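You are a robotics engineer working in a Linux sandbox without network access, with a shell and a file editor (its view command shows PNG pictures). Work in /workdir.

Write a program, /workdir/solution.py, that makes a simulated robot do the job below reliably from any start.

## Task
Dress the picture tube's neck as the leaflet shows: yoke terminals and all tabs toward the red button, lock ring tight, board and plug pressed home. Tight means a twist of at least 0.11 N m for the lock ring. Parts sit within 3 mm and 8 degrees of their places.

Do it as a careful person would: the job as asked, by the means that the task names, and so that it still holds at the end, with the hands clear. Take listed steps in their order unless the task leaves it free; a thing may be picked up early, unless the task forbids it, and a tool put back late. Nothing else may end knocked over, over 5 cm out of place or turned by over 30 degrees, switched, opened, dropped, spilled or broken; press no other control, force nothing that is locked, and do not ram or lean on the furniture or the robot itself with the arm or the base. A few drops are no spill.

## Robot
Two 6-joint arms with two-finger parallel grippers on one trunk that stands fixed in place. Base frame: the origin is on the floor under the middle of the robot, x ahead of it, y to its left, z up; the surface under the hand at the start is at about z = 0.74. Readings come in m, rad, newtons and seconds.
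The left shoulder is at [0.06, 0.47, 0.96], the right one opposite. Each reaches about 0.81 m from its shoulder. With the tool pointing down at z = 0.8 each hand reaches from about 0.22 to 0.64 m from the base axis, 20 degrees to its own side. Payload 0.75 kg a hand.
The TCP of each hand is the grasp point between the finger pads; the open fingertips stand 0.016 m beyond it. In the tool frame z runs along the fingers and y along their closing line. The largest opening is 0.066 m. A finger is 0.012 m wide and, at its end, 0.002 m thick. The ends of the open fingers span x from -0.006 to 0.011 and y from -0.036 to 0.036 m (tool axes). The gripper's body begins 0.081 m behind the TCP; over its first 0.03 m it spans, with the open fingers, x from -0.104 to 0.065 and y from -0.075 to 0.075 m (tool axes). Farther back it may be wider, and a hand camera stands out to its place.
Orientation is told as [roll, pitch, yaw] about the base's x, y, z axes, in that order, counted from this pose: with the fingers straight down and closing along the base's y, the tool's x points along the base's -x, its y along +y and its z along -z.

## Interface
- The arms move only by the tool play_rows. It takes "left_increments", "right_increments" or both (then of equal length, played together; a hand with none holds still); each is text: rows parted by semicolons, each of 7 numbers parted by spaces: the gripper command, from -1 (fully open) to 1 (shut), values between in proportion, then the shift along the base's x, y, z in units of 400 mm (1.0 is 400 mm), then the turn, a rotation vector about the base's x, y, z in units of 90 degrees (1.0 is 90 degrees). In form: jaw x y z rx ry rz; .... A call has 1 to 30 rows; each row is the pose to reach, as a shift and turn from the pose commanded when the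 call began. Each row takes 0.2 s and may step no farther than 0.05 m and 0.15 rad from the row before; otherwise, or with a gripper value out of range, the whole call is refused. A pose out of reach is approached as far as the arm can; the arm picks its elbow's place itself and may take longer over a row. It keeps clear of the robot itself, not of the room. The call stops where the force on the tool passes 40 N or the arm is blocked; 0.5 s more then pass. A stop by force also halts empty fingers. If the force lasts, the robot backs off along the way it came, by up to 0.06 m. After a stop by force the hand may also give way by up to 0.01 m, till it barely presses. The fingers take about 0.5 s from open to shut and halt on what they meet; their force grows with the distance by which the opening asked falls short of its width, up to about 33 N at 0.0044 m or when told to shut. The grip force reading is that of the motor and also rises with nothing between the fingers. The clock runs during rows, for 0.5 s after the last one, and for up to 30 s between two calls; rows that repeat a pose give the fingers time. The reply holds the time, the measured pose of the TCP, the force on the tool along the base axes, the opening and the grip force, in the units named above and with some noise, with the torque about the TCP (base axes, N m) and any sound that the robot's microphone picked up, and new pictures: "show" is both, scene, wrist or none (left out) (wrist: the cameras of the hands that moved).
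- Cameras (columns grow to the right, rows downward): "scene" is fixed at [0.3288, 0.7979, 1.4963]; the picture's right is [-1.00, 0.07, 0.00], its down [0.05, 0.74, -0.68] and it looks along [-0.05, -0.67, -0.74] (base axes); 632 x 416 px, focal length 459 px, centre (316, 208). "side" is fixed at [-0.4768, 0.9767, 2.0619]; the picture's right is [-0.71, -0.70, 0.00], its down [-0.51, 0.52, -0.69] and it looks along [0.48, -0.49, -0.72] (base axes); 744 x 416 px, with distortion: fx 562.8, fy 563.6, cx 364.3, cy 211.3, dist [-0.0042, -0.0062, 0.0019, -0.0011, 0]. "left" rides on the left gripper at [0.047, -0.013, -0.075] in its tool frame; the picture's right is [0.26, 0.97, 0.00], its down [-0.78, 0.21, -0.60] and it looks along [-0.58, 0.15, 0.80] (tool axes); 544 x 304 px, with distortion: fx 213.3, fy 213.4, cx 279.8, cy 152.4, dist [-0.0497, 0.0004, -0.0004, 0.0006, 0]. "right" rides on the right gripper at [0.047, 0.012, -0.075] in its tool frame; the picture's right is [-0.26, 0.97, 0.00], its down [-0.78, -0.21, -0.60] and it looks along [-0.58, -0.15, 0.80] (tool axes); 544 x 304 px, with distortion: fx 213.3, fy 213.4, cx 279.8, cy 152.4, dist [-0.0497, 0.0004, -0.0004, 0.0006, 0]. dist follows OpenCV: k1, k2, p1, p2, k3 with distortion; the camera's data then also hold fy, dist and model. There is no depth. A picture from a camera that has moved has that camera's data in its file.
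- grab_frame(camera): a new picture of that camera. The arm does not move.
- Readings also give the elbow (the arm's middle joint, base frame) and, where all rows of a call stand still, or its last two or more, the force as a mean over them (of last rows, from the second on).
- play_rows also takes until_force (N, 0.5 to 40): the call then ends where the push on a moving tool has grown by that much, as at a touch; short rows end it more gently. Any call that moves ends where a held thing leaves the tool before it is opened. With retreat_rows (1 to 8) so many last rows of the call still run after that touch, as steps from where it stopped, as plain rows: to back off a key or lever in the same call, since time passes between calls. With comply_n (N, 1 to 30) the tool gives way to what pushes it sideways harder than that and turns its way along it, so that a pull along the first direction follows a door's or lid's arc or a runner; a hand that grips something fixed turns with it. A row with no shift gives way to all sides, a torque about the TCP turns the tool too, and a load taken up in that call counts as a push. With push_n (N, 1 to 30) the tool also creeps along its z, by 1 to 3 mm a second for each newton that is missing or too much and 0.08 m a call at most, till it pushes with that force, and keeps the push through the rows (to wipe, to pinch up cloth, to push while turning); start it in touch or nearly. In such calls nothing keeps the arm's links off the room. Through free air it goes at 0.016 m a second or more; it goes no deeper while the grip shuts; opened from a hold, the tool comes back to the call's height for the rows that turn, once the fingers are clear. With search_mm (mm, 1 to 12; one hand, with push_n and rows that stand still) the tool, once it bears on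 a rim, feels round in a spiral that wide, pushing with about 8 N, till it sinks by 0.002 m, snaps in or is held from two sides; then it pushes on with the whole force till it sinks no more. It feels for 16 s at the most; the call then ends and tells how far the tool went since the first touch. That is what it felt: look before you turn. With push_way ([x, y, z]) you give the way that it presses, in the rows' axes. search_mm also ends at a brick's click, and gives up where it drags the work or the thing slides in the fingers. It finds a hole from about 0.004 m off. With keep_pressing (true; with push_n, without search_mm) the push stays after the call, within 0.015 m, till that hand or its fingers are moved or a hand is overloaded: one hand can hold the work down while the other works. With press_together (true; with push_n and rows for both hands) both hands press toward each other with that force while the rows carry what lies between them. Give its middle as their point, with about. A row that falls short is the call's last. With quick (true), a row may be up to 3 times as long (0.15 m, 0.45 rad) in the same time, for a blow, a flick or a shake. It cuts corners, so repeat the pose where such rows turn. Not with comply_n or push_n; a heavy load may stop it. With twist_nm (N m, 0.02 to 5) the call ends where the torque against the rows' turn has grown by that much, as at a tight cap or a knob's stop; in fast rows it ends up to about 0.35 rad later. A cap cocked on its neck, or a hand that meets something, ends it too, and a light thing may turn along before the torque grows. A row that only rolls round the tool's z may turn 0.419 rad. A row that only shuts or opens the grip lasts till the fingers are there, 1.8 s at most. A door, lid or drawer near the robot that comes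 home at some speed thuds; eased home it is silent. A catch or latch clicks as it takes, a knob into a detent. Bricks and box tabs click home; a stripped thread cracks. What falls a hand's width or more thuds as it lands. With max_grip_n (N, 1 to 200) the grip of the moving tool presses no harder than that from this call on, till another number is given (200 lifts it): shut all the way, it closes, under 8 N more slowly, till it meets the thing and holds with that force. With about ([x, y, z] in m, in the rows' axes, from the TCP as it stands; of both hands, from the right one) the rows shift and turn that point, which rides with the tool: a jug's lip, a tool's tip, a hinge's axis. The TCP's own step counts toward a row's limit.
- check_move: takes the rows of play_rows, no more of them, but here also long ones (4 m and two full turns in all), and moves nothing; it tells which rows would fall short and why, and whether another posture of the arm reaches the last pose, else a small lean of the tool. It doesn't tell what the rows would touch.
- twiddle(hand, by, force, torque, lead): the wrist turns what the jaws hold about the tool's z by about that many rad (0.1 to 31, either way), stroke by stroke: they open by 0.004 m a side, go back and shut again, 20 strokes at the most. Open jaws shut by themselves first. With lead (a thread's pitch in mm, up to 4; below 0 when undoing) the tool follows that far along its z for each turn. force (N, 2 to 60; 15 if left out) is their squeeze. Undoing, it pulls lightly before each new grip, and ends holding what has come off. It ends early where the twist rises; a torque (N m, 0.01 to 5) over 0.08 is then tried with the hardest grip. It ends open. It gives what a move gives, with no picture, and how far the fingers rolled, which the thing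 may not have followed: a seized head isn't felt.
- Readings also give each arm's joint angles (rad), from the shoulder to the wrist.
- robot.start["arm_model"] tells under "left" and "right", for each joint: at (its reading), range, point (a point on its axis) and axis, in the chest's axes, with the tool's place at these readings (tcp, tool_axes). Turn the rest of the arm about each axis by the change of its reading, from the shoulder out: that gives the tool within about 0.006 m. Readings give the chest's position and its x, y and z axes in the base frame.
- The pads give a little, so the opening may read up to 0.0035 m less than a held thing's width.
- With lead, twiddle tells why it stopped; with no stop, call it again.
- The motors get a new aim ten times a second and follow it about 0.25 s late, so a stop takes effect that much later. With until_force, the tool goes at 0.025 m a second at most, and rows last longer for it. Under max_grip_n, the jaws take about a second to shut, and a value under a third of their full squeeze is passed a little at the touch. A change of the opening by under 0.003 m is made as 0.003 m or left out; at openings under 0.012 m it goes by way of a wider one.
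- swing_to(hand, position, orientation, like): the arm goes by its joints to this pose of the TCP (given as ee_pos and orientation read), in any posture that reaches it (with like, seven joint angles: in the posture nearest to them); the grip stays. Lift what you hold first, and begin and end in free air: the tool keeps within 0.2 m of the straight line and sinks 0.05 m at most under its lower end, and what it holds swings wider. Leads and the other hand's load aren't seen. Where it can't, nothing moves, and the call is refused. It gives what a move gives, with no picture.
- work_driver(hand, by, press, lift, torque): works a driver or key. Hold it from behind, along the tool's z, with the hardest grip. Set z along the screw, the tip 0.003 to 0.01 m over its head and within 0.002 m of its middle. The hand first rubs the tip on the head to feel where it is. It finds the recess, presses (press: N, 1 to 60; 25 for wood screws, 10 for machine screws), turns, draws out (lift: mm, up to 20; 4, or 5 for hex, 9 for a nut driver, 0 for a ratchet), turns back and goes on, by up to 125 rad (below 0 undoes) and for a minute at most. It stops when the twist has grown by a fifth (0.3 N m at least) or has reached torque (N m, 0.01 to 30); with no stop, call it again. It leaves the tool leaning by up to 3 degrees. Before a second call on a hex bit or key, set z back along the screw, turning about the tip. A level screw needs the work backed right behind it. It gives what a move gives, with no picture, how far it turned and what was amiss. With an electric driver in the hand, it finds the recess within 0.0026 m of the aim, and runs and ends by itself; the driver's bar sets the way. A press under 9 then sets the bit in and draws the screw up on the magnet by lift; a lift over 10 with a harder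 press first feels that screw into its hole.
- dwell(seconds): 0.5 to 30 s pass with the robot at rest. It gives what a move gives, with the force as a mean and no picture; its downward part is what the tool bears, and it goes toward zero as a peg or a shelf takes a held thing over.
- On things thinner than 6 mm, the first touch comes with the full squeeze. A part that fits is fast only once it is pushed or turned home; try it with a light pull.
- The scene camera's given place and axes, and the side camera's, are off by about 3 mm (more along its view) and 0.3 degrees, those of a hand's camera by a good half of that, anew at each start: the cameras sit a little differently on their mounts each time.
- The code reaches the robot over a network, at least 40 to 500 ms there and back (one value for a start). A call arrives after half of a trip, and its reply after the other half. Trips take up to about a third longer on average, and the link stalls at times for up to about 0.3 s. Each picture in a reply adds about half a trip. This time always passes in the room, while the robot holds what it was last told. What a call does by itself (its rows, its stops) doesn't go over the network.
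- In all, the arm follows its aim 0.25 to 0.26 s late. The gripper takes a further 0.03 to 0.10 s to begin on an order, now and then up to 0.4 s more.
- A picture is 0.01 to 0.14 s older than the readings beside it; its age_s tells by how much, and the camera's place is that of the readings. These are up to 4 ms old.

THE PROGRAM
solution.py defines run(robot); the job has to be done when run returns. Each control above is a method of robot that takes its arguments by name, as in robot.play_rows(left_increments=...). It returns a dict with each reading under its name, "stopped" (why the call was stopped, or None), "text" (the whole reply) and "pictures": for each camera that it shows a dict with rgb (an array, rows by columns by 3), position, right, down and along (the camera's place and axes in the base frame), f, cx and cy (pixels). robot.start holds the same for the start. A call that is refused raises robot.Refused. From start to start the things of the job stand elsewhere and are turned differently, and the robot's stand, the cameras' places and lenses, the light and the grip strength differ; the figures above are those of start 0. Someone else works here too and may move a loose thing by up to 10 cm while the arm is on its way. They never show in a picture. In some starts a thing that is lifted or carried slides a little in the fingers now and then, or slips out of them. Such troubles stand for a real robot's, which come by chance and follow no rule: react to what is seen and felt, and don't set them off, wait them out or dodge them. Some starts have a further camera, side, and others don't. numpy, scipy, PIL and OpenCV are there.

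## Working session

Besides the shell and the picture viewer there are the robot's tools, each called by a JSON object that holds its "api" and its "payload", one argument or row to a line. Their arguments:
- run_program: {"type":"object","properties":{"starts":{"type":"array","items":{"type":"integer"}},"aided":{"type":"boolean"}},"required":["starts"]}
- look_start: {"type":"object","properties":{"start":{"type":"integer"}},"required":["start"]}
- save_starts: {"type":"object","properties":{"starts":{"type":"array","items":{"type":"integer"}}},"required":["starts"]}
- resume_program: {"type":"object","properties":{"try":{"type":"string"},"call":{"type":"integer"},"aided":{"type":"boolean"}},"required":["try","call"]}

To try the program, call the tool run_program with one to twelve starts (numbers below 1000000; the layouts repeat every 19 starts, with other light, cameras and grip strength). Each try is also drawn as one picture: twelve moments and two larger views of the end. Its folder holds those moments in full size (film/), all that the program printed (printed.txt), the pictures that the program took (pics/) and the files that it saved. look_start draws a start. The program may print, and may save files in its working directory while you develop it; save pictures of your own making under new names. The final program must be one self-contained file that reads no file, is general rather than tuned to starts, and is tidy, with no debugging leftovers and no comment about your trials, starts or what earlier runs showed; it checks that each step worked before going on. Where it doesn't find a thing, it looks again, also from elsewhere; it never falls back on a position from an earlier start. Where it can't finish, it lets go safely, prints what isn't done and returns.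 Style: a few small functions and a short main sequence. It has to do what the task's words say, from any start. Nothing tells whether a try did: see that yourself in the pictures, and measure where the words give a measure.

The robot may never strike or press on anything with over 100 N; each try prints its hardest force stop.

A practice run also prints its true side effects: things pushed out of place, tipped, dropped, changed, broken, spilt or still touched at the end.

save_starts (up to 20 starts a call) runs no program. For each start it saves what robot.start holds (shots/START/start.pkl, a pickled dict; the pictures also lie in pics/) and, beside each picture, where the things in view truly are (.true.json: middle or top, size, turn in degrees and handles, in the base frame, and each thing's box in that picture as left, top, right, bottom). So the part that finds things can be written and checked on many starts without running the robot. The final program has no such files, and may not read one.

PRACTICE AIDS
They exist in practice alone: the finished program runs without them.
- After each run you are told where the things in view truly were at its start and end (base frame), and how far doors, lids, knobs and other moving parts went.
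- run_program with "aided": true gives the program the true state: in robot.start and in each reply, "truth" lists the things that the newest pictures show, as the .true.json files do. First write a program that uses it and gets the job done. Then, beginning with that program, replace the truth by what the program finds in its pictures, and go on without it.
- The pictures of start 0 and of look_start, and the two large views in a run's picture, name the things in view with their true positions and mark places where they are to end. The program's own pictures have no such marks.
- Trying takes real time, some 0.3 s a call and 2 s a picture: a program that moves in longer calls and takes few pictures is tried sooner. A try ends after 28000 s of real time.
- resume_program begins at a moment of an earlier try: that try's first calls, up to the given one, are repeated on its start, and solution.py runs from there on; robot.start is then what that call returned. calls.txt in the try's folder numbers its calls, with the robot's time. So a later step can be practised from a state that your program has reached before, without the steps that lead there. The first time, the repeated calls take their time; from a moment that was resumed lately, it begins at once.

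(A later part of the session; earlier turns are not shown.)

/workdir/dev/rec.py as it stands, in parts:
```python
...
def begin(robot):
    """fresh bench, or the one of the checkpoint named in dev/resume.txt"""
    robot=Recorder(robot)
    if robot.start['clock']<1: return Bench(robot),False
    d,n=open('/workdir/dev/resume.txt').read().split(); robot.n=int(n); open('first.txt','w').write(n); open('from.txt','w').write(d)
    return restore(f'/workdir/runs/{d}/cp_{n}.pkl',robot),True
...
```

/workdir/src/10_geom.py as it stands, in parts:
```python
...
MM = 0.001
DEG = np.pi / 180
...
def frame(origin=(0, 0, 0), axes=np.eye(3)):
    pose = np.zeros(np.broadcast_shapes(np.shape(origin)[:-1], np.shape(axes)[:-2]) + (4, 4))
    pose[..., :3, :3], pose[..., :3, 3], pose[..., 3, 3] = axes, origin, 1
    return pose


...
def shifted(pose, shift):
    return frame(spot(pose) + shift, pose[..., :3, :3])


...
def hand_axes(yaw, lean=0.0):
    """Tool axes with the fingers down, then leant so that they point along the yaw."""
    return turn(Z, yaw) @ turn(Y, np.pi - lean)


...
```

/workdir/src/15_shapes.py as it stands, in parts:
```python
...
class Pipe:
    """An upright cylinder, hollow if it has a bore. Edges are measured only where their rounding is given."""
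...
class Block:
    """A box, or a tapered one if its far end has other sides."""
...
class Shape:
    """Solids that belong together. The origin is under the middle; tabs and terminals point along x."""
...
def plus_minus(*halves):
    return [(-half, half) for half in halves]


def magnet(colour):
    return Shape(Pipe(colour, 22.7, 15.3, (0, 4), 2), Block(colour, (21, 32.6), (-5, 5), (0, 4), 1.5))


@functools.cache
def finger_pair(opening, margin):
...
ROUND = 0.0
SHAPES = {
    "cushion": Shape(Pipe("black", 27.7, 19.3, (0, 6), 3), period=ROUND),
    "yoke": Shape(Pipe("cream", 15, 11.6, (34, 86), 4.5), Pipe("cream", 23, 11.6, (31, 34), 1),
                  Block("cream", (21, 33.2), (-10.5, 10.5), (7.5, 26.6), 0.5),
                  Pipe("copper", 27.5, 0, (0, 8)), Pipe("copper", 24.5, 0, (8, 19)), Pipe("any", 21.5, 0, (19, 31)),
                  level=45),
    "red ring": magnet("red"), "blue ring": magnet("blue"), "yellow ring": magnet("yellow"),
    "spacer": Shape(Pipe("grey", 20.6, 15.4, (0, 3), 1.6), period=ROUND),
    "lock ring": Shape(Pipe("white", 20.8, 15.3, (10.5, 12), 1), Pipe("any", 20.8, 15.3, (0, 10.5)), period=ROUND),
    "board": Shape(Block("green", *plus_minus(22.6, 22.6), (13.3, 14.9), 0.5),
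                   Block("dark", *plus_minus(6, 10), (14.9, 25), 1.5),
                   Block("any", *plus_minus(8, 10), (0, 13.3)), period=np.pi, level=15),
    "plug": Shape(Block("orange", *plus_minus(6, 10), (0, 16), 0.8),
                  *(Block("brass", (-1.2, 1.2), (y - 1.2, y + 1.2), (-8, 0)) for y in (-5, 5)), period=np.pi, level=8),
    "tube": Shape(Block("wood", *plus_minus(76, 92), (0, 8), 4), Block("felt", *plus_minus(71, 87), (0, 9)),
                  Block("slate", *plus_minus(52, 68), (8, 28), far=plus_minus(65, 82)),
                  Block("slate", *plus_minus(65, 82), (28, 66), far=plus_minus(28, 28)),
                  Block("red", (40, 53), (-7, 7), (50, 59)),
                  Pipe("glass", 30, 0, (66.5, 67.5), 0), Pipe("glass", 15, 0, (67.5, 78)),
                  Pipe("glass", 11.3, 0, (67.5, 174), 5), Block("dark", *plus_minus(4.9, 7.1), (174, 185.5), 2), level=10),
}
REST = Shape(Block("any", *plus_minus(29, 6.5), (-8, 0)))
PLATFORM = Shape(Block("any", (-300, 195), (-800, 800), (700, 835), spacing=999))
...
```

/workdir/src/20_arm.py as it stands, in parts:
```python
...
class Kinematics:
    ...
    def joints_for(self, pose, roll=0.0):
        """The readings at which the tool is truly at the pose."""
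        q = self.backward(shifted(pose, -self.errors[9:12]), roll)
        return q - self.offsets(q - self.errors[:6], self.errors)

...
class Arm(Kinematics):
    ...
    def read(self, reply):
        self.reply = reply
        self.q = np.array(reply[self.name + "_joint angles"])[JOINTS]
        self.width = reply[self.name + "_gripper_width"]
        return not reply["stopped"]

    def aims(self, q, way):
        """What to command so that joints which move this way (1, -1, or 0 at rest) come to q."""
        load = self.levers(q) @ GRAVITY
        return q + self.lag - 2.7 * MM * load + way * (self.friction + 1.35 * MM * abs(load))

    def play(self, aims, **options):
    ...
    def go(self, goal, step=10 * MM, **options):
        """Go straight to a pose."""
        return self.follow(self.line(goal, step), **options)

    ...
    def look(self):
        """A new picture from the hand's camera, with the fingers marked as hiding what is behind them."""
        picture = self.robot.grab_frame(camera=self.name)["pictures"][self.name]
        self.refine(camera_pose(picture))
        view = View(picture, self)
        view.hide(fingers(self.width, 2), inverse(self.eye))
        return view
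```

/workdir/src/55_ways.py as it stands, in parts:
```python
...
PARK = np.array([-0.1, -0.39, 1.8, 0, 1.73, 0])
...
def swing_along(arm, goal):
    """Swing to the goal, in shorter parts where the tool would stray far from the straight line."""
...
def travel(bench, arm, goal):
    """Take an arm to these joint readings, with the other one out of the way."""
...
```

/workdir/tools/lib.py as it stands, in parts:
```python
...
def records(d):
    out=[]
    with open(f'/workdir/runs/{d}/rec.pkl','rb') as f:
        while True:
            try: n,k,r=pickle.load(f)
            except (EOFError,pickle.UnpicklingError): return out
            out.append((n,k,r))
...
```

```bash
cd /workdir; cat src/60_hold.py src/65_seat.py dev/rec.py dev/r1.py dev/x1.py dev/x2.py tools/build.sh tools/lib.py tools/dims.py tools/q3.py tools/q2.py
```

```text
# ---------------------------------------------------------------- taking hold of things

@dataclass
class Grasp:
    """A tool pose in a part's frame, the part's width between the fingers, and how much it is disliked."""
    tool: np.ndarray
    width: float
    cost: float

    @property
    def opening(self):
        return min(self.width + 14 * MM, OPEN)


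def pinch(yaw, lean, lowest):
    """The tool pose that pinches round a part's axis, with the lowest corner of the fingertips at a height."""
    axes = hand_axes(yaw, lean)
    corner = FINGERTIP + 5 * MM * X * np.sign(lean)
    contact = FINGERTIP + 5 * MM * X * np.clip(lean / (40 * DEG), -1, 1)
    origin = -axes @ contact
    origin[2] = lowest - (axes @ corner)[2]
    return frame(origin, axes)


LEANS = np.arange(-48, 49, 8) * DEG
YAWS = np.arange(0, 360, 15) * DEG


def grasps(name, on_rest):
    """All the ways to hold a part."""
    def cost(lean):
        return (lean / (45 * DEG) - 0.2) ** 2

    if name == "plug":
        return [Grasp(frame(8 * MM * Z, hand_axes(yaw, lean)) @ frame(-FINGERTIP + depth * Z), 20 * MM, 0.2 - 40 * depth)
                for yaw in (0, np.pi) for lean in np.arange(-120, 121, 7.5) * DEG for depth in (2 * MM, 4.5 * MM)]
    if name == "board":
        return [Grasp(pinch(yaw * DEG, lean, 16 * MM), width * MM, cost(lean))
                for yaw, width in ((0, 20), (90, 12), (180, 20), (270, 12)) for lean in LEANS]
    if name == "yoke":
        return [Grasp(frame(74 * MM * Z, hand_axes(yaw, lean)) @ frame(-FINGERTIP + 8 * MM * Z), 30 * MM, cost(lean))
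                for yaw in YAWS for lean in LEANS]
    lowest = -5 * MM if on_rest else 3 * MM if name == "lock ring" else -0.5 * MM
    return [Grasp(pinch(yaw, lean, lowest), 2 * SHAPES[name].solids[0].radius, cost(lean))
            for yaw in YAWS for lean in LEANS if SHAPES[name].period == ROUND or abs(np.sin(yaw)) < 0.88]


def ways(arm, tools, rise=None):
    """Costs and joint readings for coming to tool poses: straight down from rise above, or else along the fingers."""
    back = -45 * MM * tools[..., :3, 2] if rise is None else rise * Z
    inner = arm.joints_for(tools)
    q = np.stack([arm.joints_for(shifted(tools, back * share), inner[..., 3]) for share in (1, 0.5)] + [inner], -2)
    steady = abs(np.diff(q, axis=-2)).max((-1, -2)) < 0.6
    return np.where(steady, awkwardness(arm, q).max(-1), np.inf), q


def spins(name, seat):
    """The poses that are as good as a seat, given the part's symmetry."""
    return seat @ upright(0 * Z, np.arange(0, 2 * np.pi - 1e-6, SHAPES[name].period or 15 * DEG))


def neck_rise(bench, name, seat):
    """How far above its seat a part is clear of all that stands on the tube."""
    top = max(mark.pose[2, 3] + mark.shape.height for mark in bench.stack)
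    return top + 12 * MM - seat[2, 3] - SHAPES[name].points[:, 2].min()


def seating_costs(bench, arm, name, seat, options):
    """For each grasp, the cost of bringing the part down onto its seat."""
    tools = spins(name, seat)[:, None] @ np.array([grasp.tool for grasp in options])
    costs, q = ways(arm, shifted(tools, 6 * MM * Z), neck_rise(bench, name, seat))
    known = {}

    def surcharge(spin, i):
        key = (q[spin, i, -1] / 0.01).round().tobytes()
        if key not in known:
            known[key] = tightness(bench, arm, q[spin, i], options[i].width + 8 * MM, None, 0, 14 * MM)
        return known[key]

    return np.array([cheapest(costs[:, i], lambda spin: surcharge(*spin, i))[1] for i in range(len(options))])


def best_grasp(bench, mark, poses, options, extra, arms):
    """The cheapest way to take a part lying at one of these poses: its cost, arm, pose, grasp and joint readings."""
    def surcharge(index):
        arm, grasp = arms[index[0]], options[index[2]]
        closing = clearance(bench, arm, q[index][-1], (grasp.width + grasp.opening) / 2, mark)
        return tightness(bench, arm, q[index], grasp.opening, mark) if closing > MM else np.inf

    tools = poses[:, None] @ np.array([grasp.tool for grasp in options])
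    costs, q = map(np.array, zip(*(ways(arm, tools) for arm in arms)))
    best, cost = cheapest(costs + extra + [grasp.cost for grasp in options], surcharge)
    return best and (cost, arms[best[0]], poses[best[1]], options[best[2]], q[best])


def feel_grip(bench, arm):
    """Look how the part sits in the fingers now."""
    view, name = arm.look(), arm.held
    guess = inverse(arm.eye) @ arm.grip
    pivot = inverse(arm.grip) @ frame(FINGERTIP - 4 * MM * Z)
    others = bench.scenery(view)[:-1]
    sighting = fit(view, SHAPES[name], guess, [2 * MM, MM, 2 * MM, 2 * DEG, 6 * DEG, 4 * DEG], pivot, others, (9, 5, 3, 2))
    VERBOSE and print("   grip", sighting and (round(sighting.share, 2), offset(guess @ pivot, sighting.pose @ pivot) * [1e3, 1e3, 1e3, 57, 57, 57]), arm.width)  # dev
    if name != "cushion":
        if not sighting or sighting.share < 0.4:
            raise Trouble(f"the {name} is not seen in the fingers")
        arm.grip = arm.eye @ sighting.pose
    return bench.observe(view)


def take(bench, arm, mark, grasp, q):
    """Pick a part up, after two close looks at it."""
    arm.open_to(grasp.opening)
    travel(bench, arm, q[0])
    first = mark.pose
    mark.spread = LOOSE
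    for back in (20 * MM, 0):
        count = len(mark.sightings)
        bench.observe(arm.look())
        if mark not in bench.loose or len(mark.sightings) == count:
            raise Trouble(f"the {mark.name} is not where it was")
        print("   mark", offset(first, mark.pose) * [1e3, 1e3, 1e3, 57, 57, 57], mark.spread is FLAT, mark.sightings[-1].share)  # dev
        arm.settle(mark.pose @ grasp.tool @ frame(-back * Z))
    arm.grip = inverse(arm.pose) @ mark.pose
    arm.open_to(grasp.width - 8 * MM if mark.name == "cushion" else 0)
    print("   width", arm.width, grasp.width, arm.reply[arm.name + "_gripper_force"])  # dev
    if not -10 * MM < arm.width - grasp.width < 4 * MM:
        arm.open_to(grasp.opening)
        arm.go(arm.pose @ frame(-45 * MM * Z))
        raise Trouble(f"the fingers did not close on the {mark.name}")
    bench.loose.remove(mark)
    arm.held, arm.grip = mark.name, shifted(arm.grip, -arm.grip[1, 3] * Y * (mark.name != "yoke"))
    arm.go(shifted(arm.pose @ frame(-30 * MM * Z), 15 * MM * Z), 5 * MM)
    feel_grip(bench, arm)


# ---------------------------------------------------------------- putting things on the neck

SEATED = np.array([0.5 * MM, 0.5 * MM, 5 * MM, 4 * DEG, 4 * DEG, 0.5])


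def seat_for(bench, name):
    """Where the next part belongs: on the neck's axis, turned like the tube, on top of those before it."""
    heights = {"board": 174 * MM, "plug": 199 * MM}
    below = sum(34 * MM if mark.name == "yoke" else mark.shape.height for mark in bench.stack[1:])
    return bench.tube.pose @ frame(heights.get(name, 70 * MM + below) * Z)


def line_up(bench, arm, target, within=0.7 * MM):
    """Bring the held part to a pose by the tube, looking at both. Tells how far the tube is from its mapped place."""
    shift = np.zeros(3)
    for attempt in range(4):
        arm.settle(shifted(target(), shift) @ inverse(arm.grip), within)
        shift = bench.stack_shift(feel_grip(bench, arm))
        miss = offset(shifted(target(), shift), arm.pose @ arm.grip)
        print("   miss", miss * [1e3, 1e3, 1e3, 57, 57, 57], "shift", shift * 1e3)  # dev
        if length(miss[:2]) < within * (1 + attempt / 3) and abs(miss[2]) < 1.5 * MM and length(miss[3:]) < 2 * DEG:
            break
    return shift


def thread_on(bench, arm):
    """Lower the held ring or yoke over the neck and let go of it on its seat."""
    name = arm.held
    seat = seat_for(bench, name)
    rise = neck_rise(bench, name, seat)
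    costs, q = ways(arm, shifted(spins(name, seat), 6 * MM * Z) @ inverse(arm.grip), rise - 6 * MM)
    best, _ = cheapest(costs, lambda i: tightness(bench, arm, q[i], arm.width + 8 * MM, name, -2 * MM, 14 * MM))
    if best is None:
        raise Trouble(f"the {name} cannot be brought to its seat as it is held")
    spin = inverse(seat) @ spins(name, seat)[best]
    travel(bench, arm, q[best][0])
    feel_grip(bench, arm)

    def above(height):
        return shifted(seat_for(bench, name) @ spin, height * Z)

    shift = line_up(bench, arm, lambda: above(rise - 6 * MM), 1.5 * MM)
    if name not in ("cushion", "yoke"):
        mouth = bench.stack[2].pose[2, 3] + SHAPES["yoke"].height - seat[2, 3]
        experiment(bench, arm, above, mouth)  # dev
    tips = apply(inverse(arm.grip), fingers(arm.width).points)[:, 2].min()
    end = above(max(MM - tips, 0.5 * MM))
    arm.go(shifted(end, shift) @ inverse(arm.grip), 4 * MM)
    print("   down", offset(end, arm.pose @ arm.grip) * [1e3, 1e3, 1e3, 57, 57, 57], tips, arm.reply[arm.name + "_force"])  # dev
    arm.open_to(min(arm.width + 10 * MM, OPEN))
    arm.held = None
    seat = above(0)
    mark = bench.add(bench.stack, name, seat, SEATED)
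    arm.go(shifted(arm.pose, (rise - 3 * MM) * Z))
    for side in (0.6,):
        inspect(bench, arm, spot(mark.pose), 0.17, heading(seat) + arm.side * side)
    print("   seated", offset(seat, mark.pose) * [1e3, 1e3, 1e3, 57, 57, 57], [s.share for s in mark.sightings])  # dev


def fit_part(bench, name):
    seat = seat_for(bench, name)
    plans = []
    for mark in (mark for mark in bench.loose if mark.name == name):
        options = grasps(name, mark.pose[2, 3] > MAT + 4 * MM)
        extra = np.array([seating_costs(bench, arm, name, seat, options) for arm in bench.arms])[:, None]
        plan = best_grasp(bench, mark, mark.pose[None], options, extra, bench.arms)
        plans += [(*plan, mark)] if plan else []
    cost, arm, _, grasp, q, mark = min(plans, key=lambda plan: plan[0])
    print(name, arm.name, "cost", cost, "lean", 180 - slant(grasp.tool) / DEG, grasp.tool[2, 0] < 0, q[-1], time.process_time(), arm.reply["clock"])  # dev
    take(bench, arm, mark, grasp, q)
    thread_on(bench, arm)

import pickle,time,os,sys
np.set_printoptions(precision=2,suppress=True,linewidth=200)
class Recorder:
    def __init__(s,robot):
        s.robot=robot; s.start=robot.start; s.Refused=robot.Refused; s.f=open('rec.pkl','wb'); s.n=-1; s.truth={}; s.keep('start',{},robot.start)
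    def keep(s,name,k,r):
        s.n+=1; s.last=r
        if not isinstance(r,Exception):
            r=dict(r); r['pictures']={c:{**p,'rgb':cv2.imencode('.png',p['rgb'])[1]} for c,p in r.get('pictures',{}).items()}
        pickle.dump((name,k,r if isinstance(r,dict) else str(r)),s.f); s.f.flush()
    def __getattr__(s,name):
        def call(**k):
            try: r=getattr(s.robot,name)(**k)
            except s.Refused as e: s.keep(name,k,e); print('REFUSED',name,e); raise
            s.keep(name,k,r)
            if r.get('stopped'): print(f'  [{s.n}] STOP',name,r['stopped'])
            for l in r['text'].split('\n'):
                if not l.startswith(('left_','right_','left joints allow','right joints allow','clock','chest')) and l.strip() and name!='grab_frame' and l not in str(r.get('stopped')): print(f'  [{s.n}] text:',l[:300])
            return r
        return call

def _globals(): return {id(v):k for k,v in globals().items() if isinstance(v,(type,np.ndarray,Shape))}
def checkpoint(bench,label):
    G=_globals(); rec=bench.robot
    class P(pickle.Pickler):
        def persistent_id(s,o): return '*robot' if o is rec else G.get(id(o))
    with open(f'cp_{rec.n}.pkl','wb') as f: P(f).dump(bench)
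    print(f'== checkpoint {rec.n} {label} cpu {time.process_time():.0f}')
def restore(path,robot):
    class U(pickle.Unpickler):
        def persistent_load(s,k): return robot if k=='*robot' else globals()[k]
    return U(open(path,'rb')).load()
def begin(robot):
    """fresh bench, or the one of the checkpoint named in dev/resume.txt"""
    robot=Recorder(robot)
    if robot.start['clock']<1: return Bench(robot),False
    d,n=open('/workdir/dev/resume.txt').read().split(); robot.n=int(n); open('first.txt','w').write(n); open('from.txt','w').write(d)
    return restore(f'/workdir/runs/{d}/cp_{n}.pkl',robot),True
VERBOSE=True

def run(robot):
    bench,resumed=begin(robot)
    if not resumed:
        survey(bench)
        print('survey',time.process_time(),bench.missing(),spot(bench.tube.pose)*1e3)
        for arm in bench.arms:
            for side,slope in((.2,30),(1.2,55),(2,35)):
                inspect(bench,arm,spot(bench.tube.pose)+.13*Z,.2,np.pi+arm.side*side,slope*DEG)
    for name in ORDER[len(bench.stack)-1:10]:
        checkpoint(bench,name); fit_part(bench,name)

def experiment(bench,arm,above,mouth):
    checkpoint(bench,'mouth'); raise Trouble('stop here')

def experiment(*a): pass
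TOL=np.array([.3*MM,.3*MM,1*MM,1*DEG,1*DEG,1.5*DEG])
def run(robot):
    global VERBOSE; VERBOSE=False
    bench,_=begin(robot); arm=bench.arms[0]; name=arm.held
    seat=seat_for(bench,name); mouth=bench.stack[2].pose[2,3]+SHAPES['yoke'].height-seat[2,3]
    for dx,dy in ((0,0),(1,0),(0,1),(-1,0),(0,-1)):
        print('---- offset',dx,dy)
        t=lambda h: shifted(seat_for(bench,name),[dx*MM,dy*MM,mouth+h*MM])
        arm.go(t(5)@inverse(arm.grip),3*MM); h=4
        for i in range(14):
            g=arm.grip; shift=bench.stack_shift(feel_grip(bench,arm))
            miss=offset(shifted(t(0),shift),arm.pose@arm.grip)
            print(f'  h {h:.0f} miss',miss*[1e3,1e3,1e3,57,57,57],'shift',shift*1e3,'piv %.1f'%(offset(inverse(g),inverse(arm.grip))[4]*57),arm.reply['left_force'],(arm.wanted-q0)*1e3 if i else '',(arm.q-arm.wanted)*1e3 if i else '')
            if miss[2]<-5*MM or h<-9: break
            if length(miss[:2])<.55*MM or i>9 or h<-1: h-=2
            q0=arm.q; arm.trim(shifted(t(h),shift),TOL)
#!/bin/bash
# build.sh [extra files]: solution.py = src/*.py + extras
cd /workdir; cat src/*.py "$@" > solution.py; python3 -m py_compile solution.py && wc -l solution.py
import sys,pickle,json,glob,time,os
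os.environ['OMP_NUM_THREADS']=os.environ['OPENBLAS_NUM_THREADS']='1'
for _f in sorted(glob.glob('/workdir/src/*.py')): exec(compile(open(_f).read(),_f,'exec'))
from PIL import Image
cv2.setNumThreads(1)
np.set_printoptions(precision=2,suppress=True,linewidth=220)
def truth(s):
    d={}
    for f in glob.glob(f'/workdir/shots/{s%19}/pics/*.true.json'):
        for t in json.load(open(f))['things']: d[t['name'],tuple(t['centre'])]=t
    return list(d.values())
RINGS={(-.09,.16):'cushion',(-.09,.24):'red ring',(-.09,.315):'blue ring',(-.005,.315):'spacer',(-.09,-.16):'spacer',(-.09,-.235):'blue ring',(-.09,-.31):'yellow ring',(-.005,-.235):'yellow ring',(-.005,-.31):'red ring'}
def true_poses(s):
    T=truth(s); g=lambda n:[t for t in T if t['name']==n][0]
    tb=np.array(g('picture tube')['centre']); out=[('tube',upright([*tb[:2],MAT],np.pi))]
    for k,n in RINGS.items(): out.append((n,upright([*(tb[:2]+k),.756],0 if k in((-.09,.24),(-.09,-.31)) else np.pi)))
    for n,m in(('lock ring','lock ring'),('board','neck board'),('yoke','deflection yoke')):
        t=g(m); P=upright([*t['centre'][:2],MAT],(t['yaw']-90)*DEG)
        out.append((n,P@frame([-.0025,0,0]) if n=='yoke' else P))
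    return out
def overlay(view,items,size=300,zoom=None):
    """items: (shape, pose in camera, others); crop round the first"""
    c=view.project(apply(items[0][1],items[0][0].points)); lo,hi=c.min(0),c.max(0); mid=(lo+hi)/2; half=zoom or max((hi-lo).max()*.62,14); k=size/2/half
    M=np.array([[-k,0,size/2+k*mid[0]],[0,-k,size/2+k*mid[1]]])
    im=(255*np.clip(view.image[...,:3]/235,0,1)**.75)*(0.55+.45*view.image[...,3:])+(1-view.image[...,3:])*[0,0,40]
    im=cv2.warpAffine(im.astype(np.uint8),M,(size,size),flags=cv2.INTER_CUBIC)
    for shape,pose,others in items:
        pts,_,_,px,n,a,b=expected_edges(view,shape,pose,others)
        if len(pts)==0: continue
        sh,ok=find_edges(view,px,n,a,b,2)
        for p,q,o in zip(px,px+n*sh[:,None],ok):
            cv2.circle(im,tuple((M@[*p,1]*4).astype(int)),4,(0,255,255) if o else (255,0,255),-1,cv2.LINE_AA,2)
            if o: cv2.line(im,tuple((M@[*p,1]*4).astype(int)),tuple((M@[*q,1]*4).astype(int)),(255,255,0),1,cv2.LINE_AA,2)
    return im
def label(im,text):
    for i,t in enumerate(text.split('\n')): cv2.putText(im,t,(2,12+13*i),0,.42,(0,255,0),1,cv2.LINE_AA)
    return im
def sheet(ims,cols=5,name='/workdir/v/a.png'):
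    ims=list(ims)+[ims[0]*0]*(-len(ims)%cols)
    Image.fromarray(np.vstack([np.hstack(ims[i:i+cols]) for i in range(0,len(ims),cols)])).save(name)
def records(d):
    out=[]
    with open(f'/workdir/runs/{d}/rec.pkl','rb') as f:
        while True:
            try: n,k,r=pickle.load(f)
            except (EOFError,pickle.UnpicklingError): return out
            out.append((n,k,r))
def decoded(r): return {**r,'pictures':{c:{**p,'rgb':cv2.imdecode(p['rgb'],1)} for c,p in r['pictures'].items()}}
class Replay:
    class Refused(Exception): pass
    class End(Exception): pass
    def __init__(s,d): s.R=records(d); s.start=decoded(s.R[0][2]); s.n=0
    def __getattr__(s,name):
        def call(**k):
            s.n+=1
            if s.n>=len(s.R) or s.R[s.n][0]!=name: raise s.End(f'call {s.n} {name}')
            if isinstance(s.R[s.n][2],str): raise s.Refused(s.R[s.n][2])
            return decoded(s.R[s.n][2])
        return call
def compare(bench,s):
    TP=true_poses(s); t=[x for x in truth(s) if 'plug' in x['name']][0]; TP.append(('plug',upright(t['centre'],t['yaw']*DEG)))
    shift=spot(bench.tube.pose)-spot(TP[0][1]) if bench.tube else 0*Z; print(' tube shift',shift*1e3,'missing',bench.missing()); 
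    T=bench.tube.pose@inverse(TP[0][1]) if bench.tube else np.eye(4)
    for m in bench.loose+bench.stack:
        P=min([T@P for n,P in TP if n==m.name],key=lambda P:length(spot(P)-spot(m.pose)))
        if m.name=='plug': o=np.r_[(spot(m.pose@frame(4*MM*Z))-spot(P))*1e3,slant(m.pose)/DEG-t['tilt'],m.pose[2,1]/DEG,wrap(np.arctan2(m.pose[1,1],m.pose[0,1])-t['yaw']*DEG,np.pi)/DEG]
        else: o=offset(P,m.pose)*[1e3,1e3,1e3,57,57,57]; o[5]=wrap(o[5],m.shape.period*57.3) if m.shape.period else 0
        if length(o[:3])>1.5 or length(o[3:])>3 or len(m.sightings)<2 or os.environ.get('ALL'): print(f'   {m.name:12s} n={len(m.sightings)}',o.round(1),'flat' if m.spread is FLAT else 'loose')
exec(open('/workdir/dev/rec.py').read())
def replay_from(d,n):
    """bench of checkpoint n, with a robot that replays what followed"""
    r=Replay(d); first=int(open(f'/workdir/runs/{d}/first.txt').read()) if os.path.exists(f'/workdir/runs/{d}/first.txt') else 0
    r.n=n-first; src=d
    if n==first and first: src=open(f'/workdir/runs/{d}/from.txt').read()
    return restore(f'/workdir/runs/{src}/cp_{n}.pkl',r)
np.set_printoptions(precision=2,suppress=True,linewidth=220)
from q3 import *
def features(view,shape,pose,others):
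    """edge residuals (px) and their slopes along every solid's sizes (per mm) and the pose"""
    pts,lower,circ,px,n,a,b=expected_edges(view,shape,pose,others)
    if len(pts)<12: return None
    sh,ok=find_edges(view,px,n,a,b,4); pts,px,n,a,b,sh=(v[ok] for v in(pts,px,n,a,b,sh))
    if len(pts)<12: return None
    def slope(d): return ((view.project(apply(pose,pts+d*1e-4))-px)*n).sum(1)*10
    S=[s for s in shape.solids if s.rounding is not None]
    own=np.argmin([abs(s.distance(pts)) for s in S],0); cols={}; r=length(pts[:,:2]); rad=unit(pts*[1,1,0])
    for i,s in enumerate(S):
        m=own==i; t=(s.rounding*.45+.2)*MM; k=f'{i}{s.colour[:3]}.'
        zl=abs(pts[:,2]-s.low)<np.minimum(t,abs(pts[:,2]-s.high)); zh=(abs(pts[:,2]-s.high)<t)&~zl
        cols[k+'low']=slope(Z)*(m&zl); cols[k+'high']=slope(Z)*(m&zh)
        if isinstance(s,Pipe):
            o=abs(r-s.radius)<abs(r-s.bore); cols[k+'R']=slope(rad)*(m&o); cols[k+'bore']=slope(rad)*(m&~o)
        else:
            lo,hi=s.corners.reshape(-1,3).min(0),s.corners.reshape(-1,3).max(0)
            for ax,nm in((0,'x'),(1,'y')):
                e=np.eye(3)[ax]; L=m&(abs(pts[:,ax]-lo[ax])<t); H=m&(abs(pts[:,ax]-hi[ax])<t)
                if abs(lo[ax]+hi[ax])<1e-6: cols[k+nm]=slope(e)*(1.*H-L)
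                else: cols[k+nm+'0']=slope(e)*L; cols[k+nm+'1']=slope(e)*H
    out=1.*np.isin(a,shape.colours)-np.isin(b,shape.colours)
    return sh,cols,np.column_stack([slope(X),slope(Y),slope(Z),slope(np.cross(Z,pts)*17.45),out])
def solve(name,data):
    keys=sorted({k for _,_,(sh,c,_) in data for k in c}); insts=sorted({i for i,_,_ in data}); nv=len(data); N=len(keys)+4*len(insts)+3*nv
    A=[];y=[]
    for vi,(inst,v,(sh,c,P)) in enumerate(data):
        J=np.zeros((len(sh),N))
        for k in c: J[:,keys.index(k)]=c[k]
        o=len(keys)+4*insts.index(inst); J[:,o:o+4]=P[:,[0,1,3,4]]; o=len(keys)+4*len(insts)+3*vi; J[:,o:o+3]=P[:,:3]; A.append(J); y.append(sh)
    A=np.vstack(A);y=np.concatenate(y); pr=np.r_[[1/2]*len(keys),[1/2,1/2,1/3,1/.1]*len(insts),[1/.25]*3*nv]*3; w=np.ones(len(y))
    for _ in range(8):
        H=(A*w[:,None]).T@A+np.diag(pr**2)*.25; x=np.linalg.solve(H,A.T@(w*y)); e=y-A@x; w=1/(1+(e/.5)**2)
    sd=np.sqrt(np.diag(np.linalg.inv(H)))*1.5
    print(name,nv,'views, med res',np.median(abs(e)).round(2),'| '+' '.join(f'{k} {x[i]:+.2f}~{sd[i]:.1f}' for i,k in enumerate(keys) if sd[i]<1.2),'| swell',x[len(keys)+3:len(keys)+4*len(insts):4])
def dataset():
    out=[]
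    for d,n,s in(('019_start0',165,0),('019_start3',154,3),('019_start4',141,4)):
        b,V=calibrated(d,n); TP=true_poses(s); y=[P for n_,P in TP if n_=='yoke'][0]
        near=[m for m in b.loose if m.name=='cushion'][0]; c=[P for n_,P in TP if n_=='cushion'][0]
        for m in b.loose+b.stack:
            if m.name=='yoke': m.pose=upright([*(spot(m.pose)[:2] if s!=3 else spot(y)[:2]+spot(near.pose)[:2]-spot(c)[:2]),MAT],heading(y))
            elif m.name!='plug': m.pose=upright([*spot(m.pose)[:2],.756 if m.name in ON_RESTS else MAT],heading(m.pose))
        out.append((s,b,V))
    return out
if __name__=='__main__':
    D={}
    for s,b,V in dataset():
        for j,m in enumerate(b.loose+b.stack):
            for v in V:
                if length(spot(v.pose)-m.middle)<(.33 if m.name=='tube' else .23):
                    f=features(v,m.shape,inverse(v.pose)@m.pose,b.scenery(v,m))
                    if f: D.setdefault(m.name if m.name[-4:]!='ring' or m.name=='lock ring' else m.name,[]).append(((s,j),v,f))
    for k,v in D.items(): solve(k,v)
from q2 import *
def calibrated(d,n):
    b=replay_from(d,n); b2,V=all_views([d])
    for a,a2 in zip(b.arms,b2.arms): a2.errors=a.errors; a2.mount=a.mount
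    for v in V: v.pose=v.arm.camera_at(v.q)
    return b,V
if __name__=='__main__':
    ims=[]
    for d,n in(('016_start4',130),('016_start0',136)):
        b,V=calibrated(d,n); print([(m.name,spot(m.pose)*1e3,len(m.sightings)) for m in b.stack],[v.n for v in V])
        T=b.tube.pose; Yk=T@frame(76*MM*Z)
        for v in (V[16],V[17],V[19]):
            c=inverse(v.pose); ims.append(label(overlay(v,[(SHAPES['tube'],c@T,[])],470),str(v.n)))
        v=[v for v in V if v.n<=111][-1]; c=inverse(v.pose)
        ims.append(label(overlay(v,[(SHAPES['yoke'],c@Yk,[(SHAPES['tube'],c@T)]),(SHAPES['tube'],c@T,[(SHAPES['yoke'],c@Yk)])],470,85),str(v.n)))
    sheet(ims,4)
from lib import *
def all_views(ds):
    """arms and views (with opening) of recorded runs"""
    class Stub: pass
    R=[x for d in ds for x in records(d)]; rob=Stub(); rob.start=decoded(R[0][2]); b=Bench(rob); V=[]
    for i,(n,k,r) in enumerate(R):
        if 'left_joint angles' in r:
            for a in b.arms: a.read(r)
        if n=='grab_frame' and k['camera']!='scene':
            a=b.arms[k['camera']=='right']; rob.grab_frame=lambda camera: decoded(r); q=a.q; v=a.look(); v.n=i; v.dq=a.q-q; V.append(v)
    return b,V
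if __name__=='__main__':
    b,V=all_views(['014_start4','015_start4'])
    for v in V[::4]: print(v.n,v.arm.name,v.dq*1e3)
    for a in b.arms: print(spot(a.mount)*1e3)
```

```bash
cd /workdir; python3 - <<'E'
import re
p='src/15_shapes.py'; s=open(p).read()
a=s.index('def magnet'); b=s.index('@functools.cache')
s=s[:a]+'''def magnet(colour):
    return Shape(Pipe(colour, 23, 15.25, (0, 4), 1.6), Block(colour, (21, 33), (-5, 5), (0.3, 3.3), 1.2))


'''+s[b:]
a=s.index('SHAPES = {'); b=s.index('REST = ')
s=s[:a]+'''SHAPES = {
    "cushion": Shape(Pipe("black", 28, 19.3, (0, 6), 3), period=ROUND),
    "yoke": Shape(Pipe("cream", 15, 11.6, (38, 86), 4), Pipe("cream", 23, 11.6, (34, 38), 1),
                  Block("cream", (21, 33), (-10.7, 10.7), (11, 30), 0.5),
                  Pipe("copper", 27.5, 0, (0, 9)), Pipe("copper", 24.5, 0, (9, 21)), Pipe("any", 21.5, 0, (21, 34)),
                  level=45),
    "red ring": magnet("red"), "blue ring": magnet("blue"), "yellow ring": magnet("yellow"),
    "spacer": Shape(Pipe("grey", 21, 15.25, (0, 3), 1.4), period=ROUND),
    "lock ring": Shape(Pipe("white", 21, 15.25, (10.5, 12), 1.4), Pipe("any", 21, 15.25, (0, 10.5)), period=ROUND),
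    "board": Shape(Block("green", *plus_minus(23, 23), (13, 14.8), 0.5),
                   Block("dark", *plus_minus(6, 10), (14.8, 24.7), 1.5),
                   Block("any", *plus_minus(8, 10), (0, 13)), period=np.pi, level=15),
    "plug": Shape(Block("orange", *plus_minus(6, 10), (0, 16), 1.2),
                  *(Block("brass", (-1.2, 1.2), (y - 1.2, y + 1.2), (-8, 0)) for y in (-5, 5)), period=np.pi, level=8),
    "tube": Shape(Block("wood", *plus_minus(76, 92), (1, 8), 4), Block("felt", *plus_minus(71, 87), (0, 9)),
                  Block("slate", *plus_minus(52, 68), (8, 28), far=plus_minus(65, 82)),
                  Block("slate", *plus_minus(65, 82), (28, 68), far=plus_minus(28, 28)),
                  Block("red", (40, 53), (-7, 7), (50, 59)),
                  Pipe("glass", 30, 0, (68.5, 69.7), 0), Pipe("glass", 15, 0, (69.7, 80)),
                  Pipe("glass", 11.5, 0, (69.7, 174), 5), Block("dark", *plus_minus(4.9, 7.1), (174, 185.3), 2), level=10),
}
'''+s[b:]
open(p,'w').write(s)
E
sed -i 's/sum(34 \* MM if/sum(38 * MM if/' src/65_seat.py; cd tools; time python3 dims.py
```

```text
red ring 37 views, med res 0.24 | 0red.R -0.06~0.0 0red.bore +0.06~0.0 0red.high -0.02~0.1 0red.low -0.47~0.1 1red.high -0.49~0.2 1red.low +0.30~0.2 1red.x1 -0.08~0.1 1red.y +0.02~0.1 | swell [-0.07 -0.03  0.03 -0.02 -0.07  0.05]
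blue ring 32 views, med res 0.28 | 0blu.R -0.04~0.0 0blu.bore +0.07~0.1 0blu.high -0.14~0.1 0blu.low -0.73~0.1 1blu.high -0.47~0.2 1blu.low -0.17~0.2 1blu.x1 -0.09~0.1 1blu.y -0.21~0.1 | swell [-0.06 -0.07  0.04  0.05 -0.02  0.02]
spacer 38 views, med res 0.24 | 0gre.R -0.06~0.0 0gre.bore +0.05~0.0 0gre.high -0.13~0.1 0gre.low +0.48~0.1 | swell [ 0.07 -0.11  0.   -0.02  0.01  0.01]
yoke 21 views, med res 0.24 | 0cre.R +0.19~0.1 0cre.bore -0.97~0.2 0cre.high +0.41~0.1 1cre.R +0.10~0.1 1cre.bore -0.50~0.9 1cre.high -0.06~0.2 1cre.low -0.47~0.1 2cre.high -0.22~0.2 2cre.low +0.42~0.3 2cre.x0 +1.17~0.2 2cre.x1 -0.20~0.1 2cre.y +0.07~0.1 | swell [-0.01  0.   -0.01]
cushion 14 views, med res 0.36 | 0bla.R +0.36~0.1 0bla.bore -0.11~0.1 0bla.high -0.30~0.2 0bla.low -1.91~0.2 | swell [-0.01 -0.01 -0.01]
lock ring 26 views, med res 0.16 | 0whi.R +0.10~0.0 0whi.bore -0.10~0.0 0whi.high -0.07~0.1 0whi.low +0.86~0.1 | swell [-0.02  0.03  0.06]
yellow ring 42 views, med res 0.25 | 0yel.R +0.03~0.0 0yel.bore -0.02~0.1 0yel.high -0.06~0.1 0yel.low -0.58~0.1 1yel.high -0.17~0.2 1yel.low -0.07~0.3 1yel.x1 -0.12~0.2 1yel.y -0.05~0.1 | swell [-0.01 -0.07  0.   -0.01 -0.01 -0.  ]
board 22 views, med res 0.36 | 0gre.high +0.11~0.1 0gre.low -0.29~0.2 0gre.x -0.05~0.1 0gre.y -0.08~0.1 1dar.high -0.16~0.2 1dar.x +0.06~0.1 1dar.y +0.14~0.1 | swell [-0.   -0.04 -0.  ]
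tube 67 views, med res 0.29 | 0woo.high -0.36~0.3 0woo.low +1.22~0.1 0woo.x -0.05~0.1 0woo.y -0.26~0.1 1gla.R -0.06~0.0 1gla.high -0.16~0.2 1gla.low +0.36~0.1 2gla.R -0.01~0.0 2gla.bore +0.09~0.2 2gla.high -0.25~0.2 3dar.high -0.82~0.3 3dar.low -0.23~0.3 3dar.x +0.10~0.1 3dar.y +0.07~0.1 | swell [-0.01  0.11 -0.04]
plug 12 views, med res 0.22 | 0ora.high -0.13~0.1 0ora.low +0.07~0.1 0ora.x -0.02~0.1 0ora.y -0.17~0.1 | swell [ 0.03 -0.03]
real	0m7.680s
user	0m6.966s
sys	0m0.712s
```

```bash
cd /workdir; python3 - <<'E'
p='src/15_shapes.py'; s=open(p).read()
s=s.replace('Pipe(colour, 23, 15.25, (0, 4), 1.6), Block(colour, (21, 33), (-5, 5), (0.3, 3.3), 1.2)','Pipe(colour, 23, 15.3, (0, 4), 1.6), Block(colour, (21, 33), (-5, 5), (0.5, 3.1), 1.2)')
s=s.replace('Pipe("grey", 21, 15.25','Pipe("grey", 21, 15.3').replace('21, 15.25','21, 15.2')
s=s.replace('Block("cream", (21, 33), (-10.7, 10.7), (11, 30), 0.5)','Block("cream", (22.5, 33), (-10.7, 10.7), (11.3, 29.8), 0.5)')
s=s.replace('Pipe("cream", 15, 11.6, (38, 86), 4), Pipe("cream", 23, 11.6, (34, 38), 1)','Pipe("cream", 15.1, 11.2, (38, 86.2), 4), Pipe("cream", 23, 11.2, (33.7, 38), 1)')
s=s.replace('(76, 92), (1, 8), 4)','(76, 92), (2, 8), 4)').replace('(174, 185.3)','(174, 185)')
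open(p,'w').write(s)
E
cat > dev/m4.py <<'E'

def run(robot):
    bench,_=begin(robot); arm=bench.arms[0]
    travel(bench,bench.arms[1],PARK)
    P=frame((.40,.15,1.02),hand_axes(-.8,30*DEG))
    swing_along(arm,arm.joints_for(P))
    for i in range(6): arm.go(shifted(P,np.random.default_rng(i).normal(size=3)*.01)); arm.look()
    rng=np.random.default_rng(1); log=[]
    for trial in range(14):
        arm.look(); q0=arm.q
        d=np.array([3,6,6,2,2.5,5])*MM*rng.choice([-1,-.5,0,.5,1],6)
        aim=arm.aims(q0,0)+d
        arm.play([aim]); print('trial',trial,'aim-q',(aim-q0)*1e3,'d',d*1e3)
        t0=arm.reply['clock']
        for k in range(6):
            arm.look(); t=bench.robot.last['clock']; print('    t %.1f'%(t-t0),(arm.q-q0)*1e3); log.append((trial,t,aim,arm.q))
            arm.read(bench.robot.dwell(seconds=1.0))
    pickle.dump(log,open('log.pkl','wb'))
E
tools/build.sh dev/rec.py dev/m4.py
```

```text
1369 solution.py
```

{"api": "run_program", "payload": {
  "starts": [0]
}}

```text
start 0: the program crashed; ended at 21 s after 18 calls; force stops 0; side effects: none; picture: runs/020_start0/film.png
truly, at the start (base frame, m): rubber cushion middle [0.335, 0.31, 0.759], turned -90.0 degrees; deflection yoke middle [0.467, 0.372, 0.791], turned -158.0 degrees; magnet ring middle [0.415, -0.16, 0.758], turned -90.0 degrees; magnet ring middle [0.34, 0.39, 0.758], turned 90.0 degrees; spacer ring middle [0.42, 0.465, 0.757], turned -90.0 degrees; magnet ring middle [0.33, -0.085, 0.758], turned -90.0 degrees; magnet ring middle [0.33, 0.465, 0.758], turned -90.0 degrees; spacer ring middle [0.335, -0.01, 0.757], turned -90.0 degrees; magnet ring middle [0.34, -0.16, 0.758], turned 90.0 degrees; magnet ring middle [0.415, -0.085, 0.758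], turned -90.0 degrees; lock ring middle [0.436, 0.011, 0.754], turned -136.0 degrees; neck board middle [0.505, -0.03, 0.76], turned -90.0 degrees; spark gap plug middle [0.378, -0.146, 0.754], turned 138.0 degrees; picture tube middle [0.425, 0.15, 0.841], turned -90.0 degrees; tube job board middle [0.49, 0.15, 0.752], turned -90.0 degrees; tube leaflet middle [0.651, 0.15, 0.881], turned -90.0 degrees
truly, at the end (base frame, m): rubber cushion middle [0.335, 0.31, 0.759], turned -90.0 degrees; deflection yoke middle [0.467, 0.372, 0.791], turned -158.0 degrees; magnet ring middle [0.415, -0.16, 0.758], turned -90.0 degrees; magnet ring middle [0.34, 0.39, 0.758], turned 90.0 degrees; spacer ring middle [0.42, 0.465, 0.757], turned -90.0 degrees; magnet ring middle [0.33, -0.085, 0.758], turned -90.0 degrees; magnet ring middle [0.33, 0.465, 0.758], turned -90.0 degrees; spacer ring middle [0.335, -0.01, 0.757], turned -90.0 degrees; magnet ring middle [0.34, -0.16, 0.758], turned 90.0 degrees; magnet ring middle [0.415, -0.085, 0.758], turned -90.0 degrees; lock ring middle [0.436, 0.011, 0.754], turned -136.0 degrees; neck board middle [0.505, -0.03, 0.76], turned -90.0 degrees; spark gap plug middle [0.378, -0.146, 0.754], turned 138.0 degrees; picture tube middle [0.425, 0.15, 0.841], turned -90.0 degrees; tube job board middle [0.49, 0.15, 0.752], turned -90.0 degrees; tube leaflet middle [0.651, 0.15, 0.881], turned -90.0 degrees
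trial 0 aim-q [  1.75 -22.83  -2.78   3.86  -7.48  -1.51] d [ 0.   0.   3.   2.  -2.5 -5. ]
Traceback (most recent call last):
  File "solution.py", line 1367, in run
    arm.look(); t=bench.robot.last['clock']; print('    t %.1f'%(t-t0),(arm.q-q0)*1e3); log.append((trial,t,aim,arm.q))
                  ~~~~~~~~~~~~~~~~^^^^^^^^^
KeyError: 'clock'
```

```bash
cd /workdir; python3 - <<'E'
import sys; sys.path.insert(0,'tools')
from lib import *
R=records('020_start0'); n,k,r=R[-1]; print(n,r.keys(),r['text'],{a:b for a,b in r['pictures']['left'].items() if a!='rgb'})
E
sed -i "s/t=bench.robot.last\['clock'\]/t=arm.reply['clock']/" dev/m4.py; tools/build.sh dev/rec.py dev/m4.py
```

```text
grab_frame dict_keys(['stopped', 'text', 'taken', 'pictures']) taken {'position': array([0.33, 0.19, 1.06]), 'right': array([ 0.54,  0.83, -0.13]), 'down': array([ 0.41, -0.13,  0.9 ]), 'along': array([ 0.73, -0.54, -0.41]), 'f': 213.3, 'cx': 279.8, 'cy': 152.4, 'fy': 213.4, 'dist': array([-0.05,  0.  , -0.  ,  0.  ,  0.  ]), 'model': 'radial', 'age_s': 0.04}
1369 solution.py
```

{"api": "run_program", "payload": {
  "starts": [0]
}}

```text
start 0: the program ran to its end; ended at 221 s after 211 calls; force stops 0; side effects: none; picture: runs/021_start0/film.png
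truly, at the start (base frame, m): rubber cushion middle [0.335, 0.31, 0.759], turned -90.0 degrees; deflection yoke middle [0.467, 0.372, 0.791], turned -158.0 degrees; magnet ring middle [0.415, -0.16, 0.758], turned -90.0 degrees; magnet ring middle [0.34, 0.39, 0.758], turned 90.0 degrees; spacer ring middle [0.42, 0.465, 0.757], turned -90.0 degrees; magnet ring middle [0.33, -0.085, 0.758], turned -90.0 degrees; magnet ring middle [0.33, 0.465, 0.758], turned -90.0 degrees; spacer ring middle [0.335, -0.01, 0.757], turned -90.0 degrees; magnet ring middle [0.34, -0.16, 0.758], turned 90.0 degrees; magnet ring middle [0.415, -0.085, 0.758], turned -90.0 degrees; lock ring middle [0.436, 0.011, 0.754], turned -136.0 degrees; neck board middle [0.505, -0.03, 0.76], turned -90.0 degrees; spark gap plug middle [0.378, -0.146, 0.754], turned 138.0 degrees; picture tube middle [0.425, 0.15, 0.841], turned -90.0 degrees; tube job board middle [0.49, 0.15, 0.752], turned -90.0 degrees; tube leaflet middle [0.651, 0.15, 0.881], turned -90.0 degrees
truly, at the end (base frame, m): rubber cushion middle [0.335, 0.31, 0.759], turned -90.0 degrees; deflection yoke middle [0.467, 0.372, 0.791], turned -158.0 degrees; magnet ring middle [0.415, -0.16, 0.758], turned -90.0 degrees; magnet ring middle [0.34, 0.39, 0.758], turned 90.0 degrees; spacer ring middle [0.42, 0.465, 0.757], turned -90.0 degrees; magnet ring middle [0.33, -0.085, 0.758], turned -90.0 degrees; magnet ring middle [0.33, 0.465, 0.758], turned -90.0 degrees; spacer ring middle [0.335, -0.01, 0.757], turned -90.0 degrees; magnet ring middle [0.34, -0.16, 0.758], turned 90.0 degrees; magnet ring middle [0.415, -0.085, 0.758], turned -90.0 degrees; lock ring middle [0.436, 0.011, 0.754], turned -136.0 degrees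; neck board middle [0.505, -0.03, 0.76], turned -90.0 degrees; spark gap plug middle [0.378, -0.146, 0.754], turned 138.0 degrees; picture tube middle [0.425, 0.15, 0.841], turned -90.0 degrees; tube job board middle [0.49, 0.15, 0.752], turned -90.0 degrees; tube leaflet middle [0.651, 0.15, 0.881], turned -90.0 degrees
.4 [-0.23 -3.02  0.88 -1.28 -0.22  4.84]
    t 6.5 [-0.25 -3.68  1.41 -1.34 -0.43  5.02]
    t 8.7 [-0.57 -4.05  1.23 -0.8   0.1   4.7 ]
    t 10.8 [-0.75 -4.5   1.47 -0.81 -0.04  4.66]
trial 8 aim-q [  3.75 -16.29 -12.81   1.35  -4.25   5.89] d [ 1.5   6.   -6.    1.   -1.25  0.  ]
    t 0.0 [ 0.17  0.63 -1.1  -3.56 -0.21  6.28]
    t 2.2 [ 0.55  0.56 -1.96 -3.66 -0.04  6.51]
    t 4.4 [ 0.77  0.39 -2.37 -3.81 -0.11  6.69]
    t 6.6 [ 0.88 -1.14 -1.08 -3.59 -0.58  6.74]
    t 8.7 [ 1.07 -1.6  -0.8  -3.67 -0.88  6.83]
    t 10.9 [ 1.25 -1.63 -1.09 -3.73 -1.04  6.97]
trial 9 aim-q [  5.25 -25.27  -3.83  -1.65  -4.25  10.89] d [ 3.   -3.    3.   -2.   -1.25  5.  ]
    t 0.0 [ 0.5  -0.11 -1.62 -0.99  2.34  1.25]
    t 2.1 [ 0.68 -0.64 -0.98 -1.08  2.67  1.32]
    t 4.3 [ 1.05 -1.44 -0.   -1.18  2.78  1.55]
    t 6.5 [ 1.24 -2.97  2.6  -1.32  1.49  1.88]
    t 8.8 [ 1.41 -3.59  3.36 -1.29  1.47  1.9 ]
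    t 11.1 [ 1.79 -4.09  3.62 -1.48  1.73  2.24]
trial 10 aim-q [  2.25 -22.18  -9.83  -1.65  -3.     8.39] d [ 0.   0.  -3.  -2.   0.   2.5]
    t 0.0 [ 0.17 -0.23  0.25 -0.06 -0.06  0.12]
    t 2.1 [ 0.34 -0.55  0.31 -0.1   0.13  0.25]
    t 4.3 [ 0.53 -0.89  0.39 -0.23  0.27  0.48]
    t 6.4 [ 0.72 -1.66  1.04 -0.27  0.28  0.59]
    t 8.6 [ 0.73 -1.07 -0.72 -0.22  1.19  0.44]
    t 10.8 [ 0.93 -1.43 -0.61 -0.29  1.27  0.58]
trial 11 aim-q [  2.25 -19.16  -9.83   1.35  -1.75  10.89] d [ 0.    3.   -3.    1.    1.25  5.  ]
    t 0.0 [ 0.14 -1.42  1.56 -0.38 -0.31  7.2 ]
    t 2.2 [ 0.27 -1.77  1.67 -0.25 -0.26  7.36]
    t 4.4 [ 0.42 -2.12  1.79 -0.16 -0.23  7.51]
    t 6.6 [ 0.37 -2.24  1.59 -0.02 -0.08  7.51]
    t 8.7 [ 0.5  -2.6   1.69  0.11 -0.02  7.65]
    t 10.8 [ 0.64 -2.9   2.05  0.17 -0.31  7.83]
trial 12 aim-q [  2.25 -28.11  -3.84   0.35  -0.5    5.89] d [ 0.  -6.   3.   0.   2.5  0. ]
    t 0.0 [ 0.53 -3.36 -0.44 -0.23  7.11  0.71]
    t 2.2 [ 0.86 -4.   -0.32 -0.36  7.54  1.22]
    t 4.3 [ 1.03 -4.82  0.38 -0.34  7.49  1.41]
    t 6.5 [ 1.04 -5.48  0.51 -0.35  7.86  1.47]
    t 8.6 [ 0.95 -6.6   1.58  0.24  7.51  0.88]
    t 10.7 [ 0.93 -7.18  1.98  0.34  7.51  0.87]
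trial 13 aim-q [  0.75 -27.97  -6.85   1.35  -1.75  10.89] d [-1.5  -6.    0.    1.    1.25  5.  ]
    t 0.0 [-0.45 -4.67 -0.73 -5.86  1.74 11.79]
    t 2.2 [-0.04 -5.35 -0.53 -6.02  1.97 12.08]
    t 4.4 [ 0.35 -5.99 -0.04 -6.11  1.81 12.3 ]
    t 6.6 [ 0.58 -6.47 -0.09 -6.22  2.02 12.39]
    t 8.8 [ 1.54 -6.24 -0.01 -6.78  1.56 13.49]
    t 10.9 [ 1.71 -6.68  0.21 -6.8   1.42 13.56]
```

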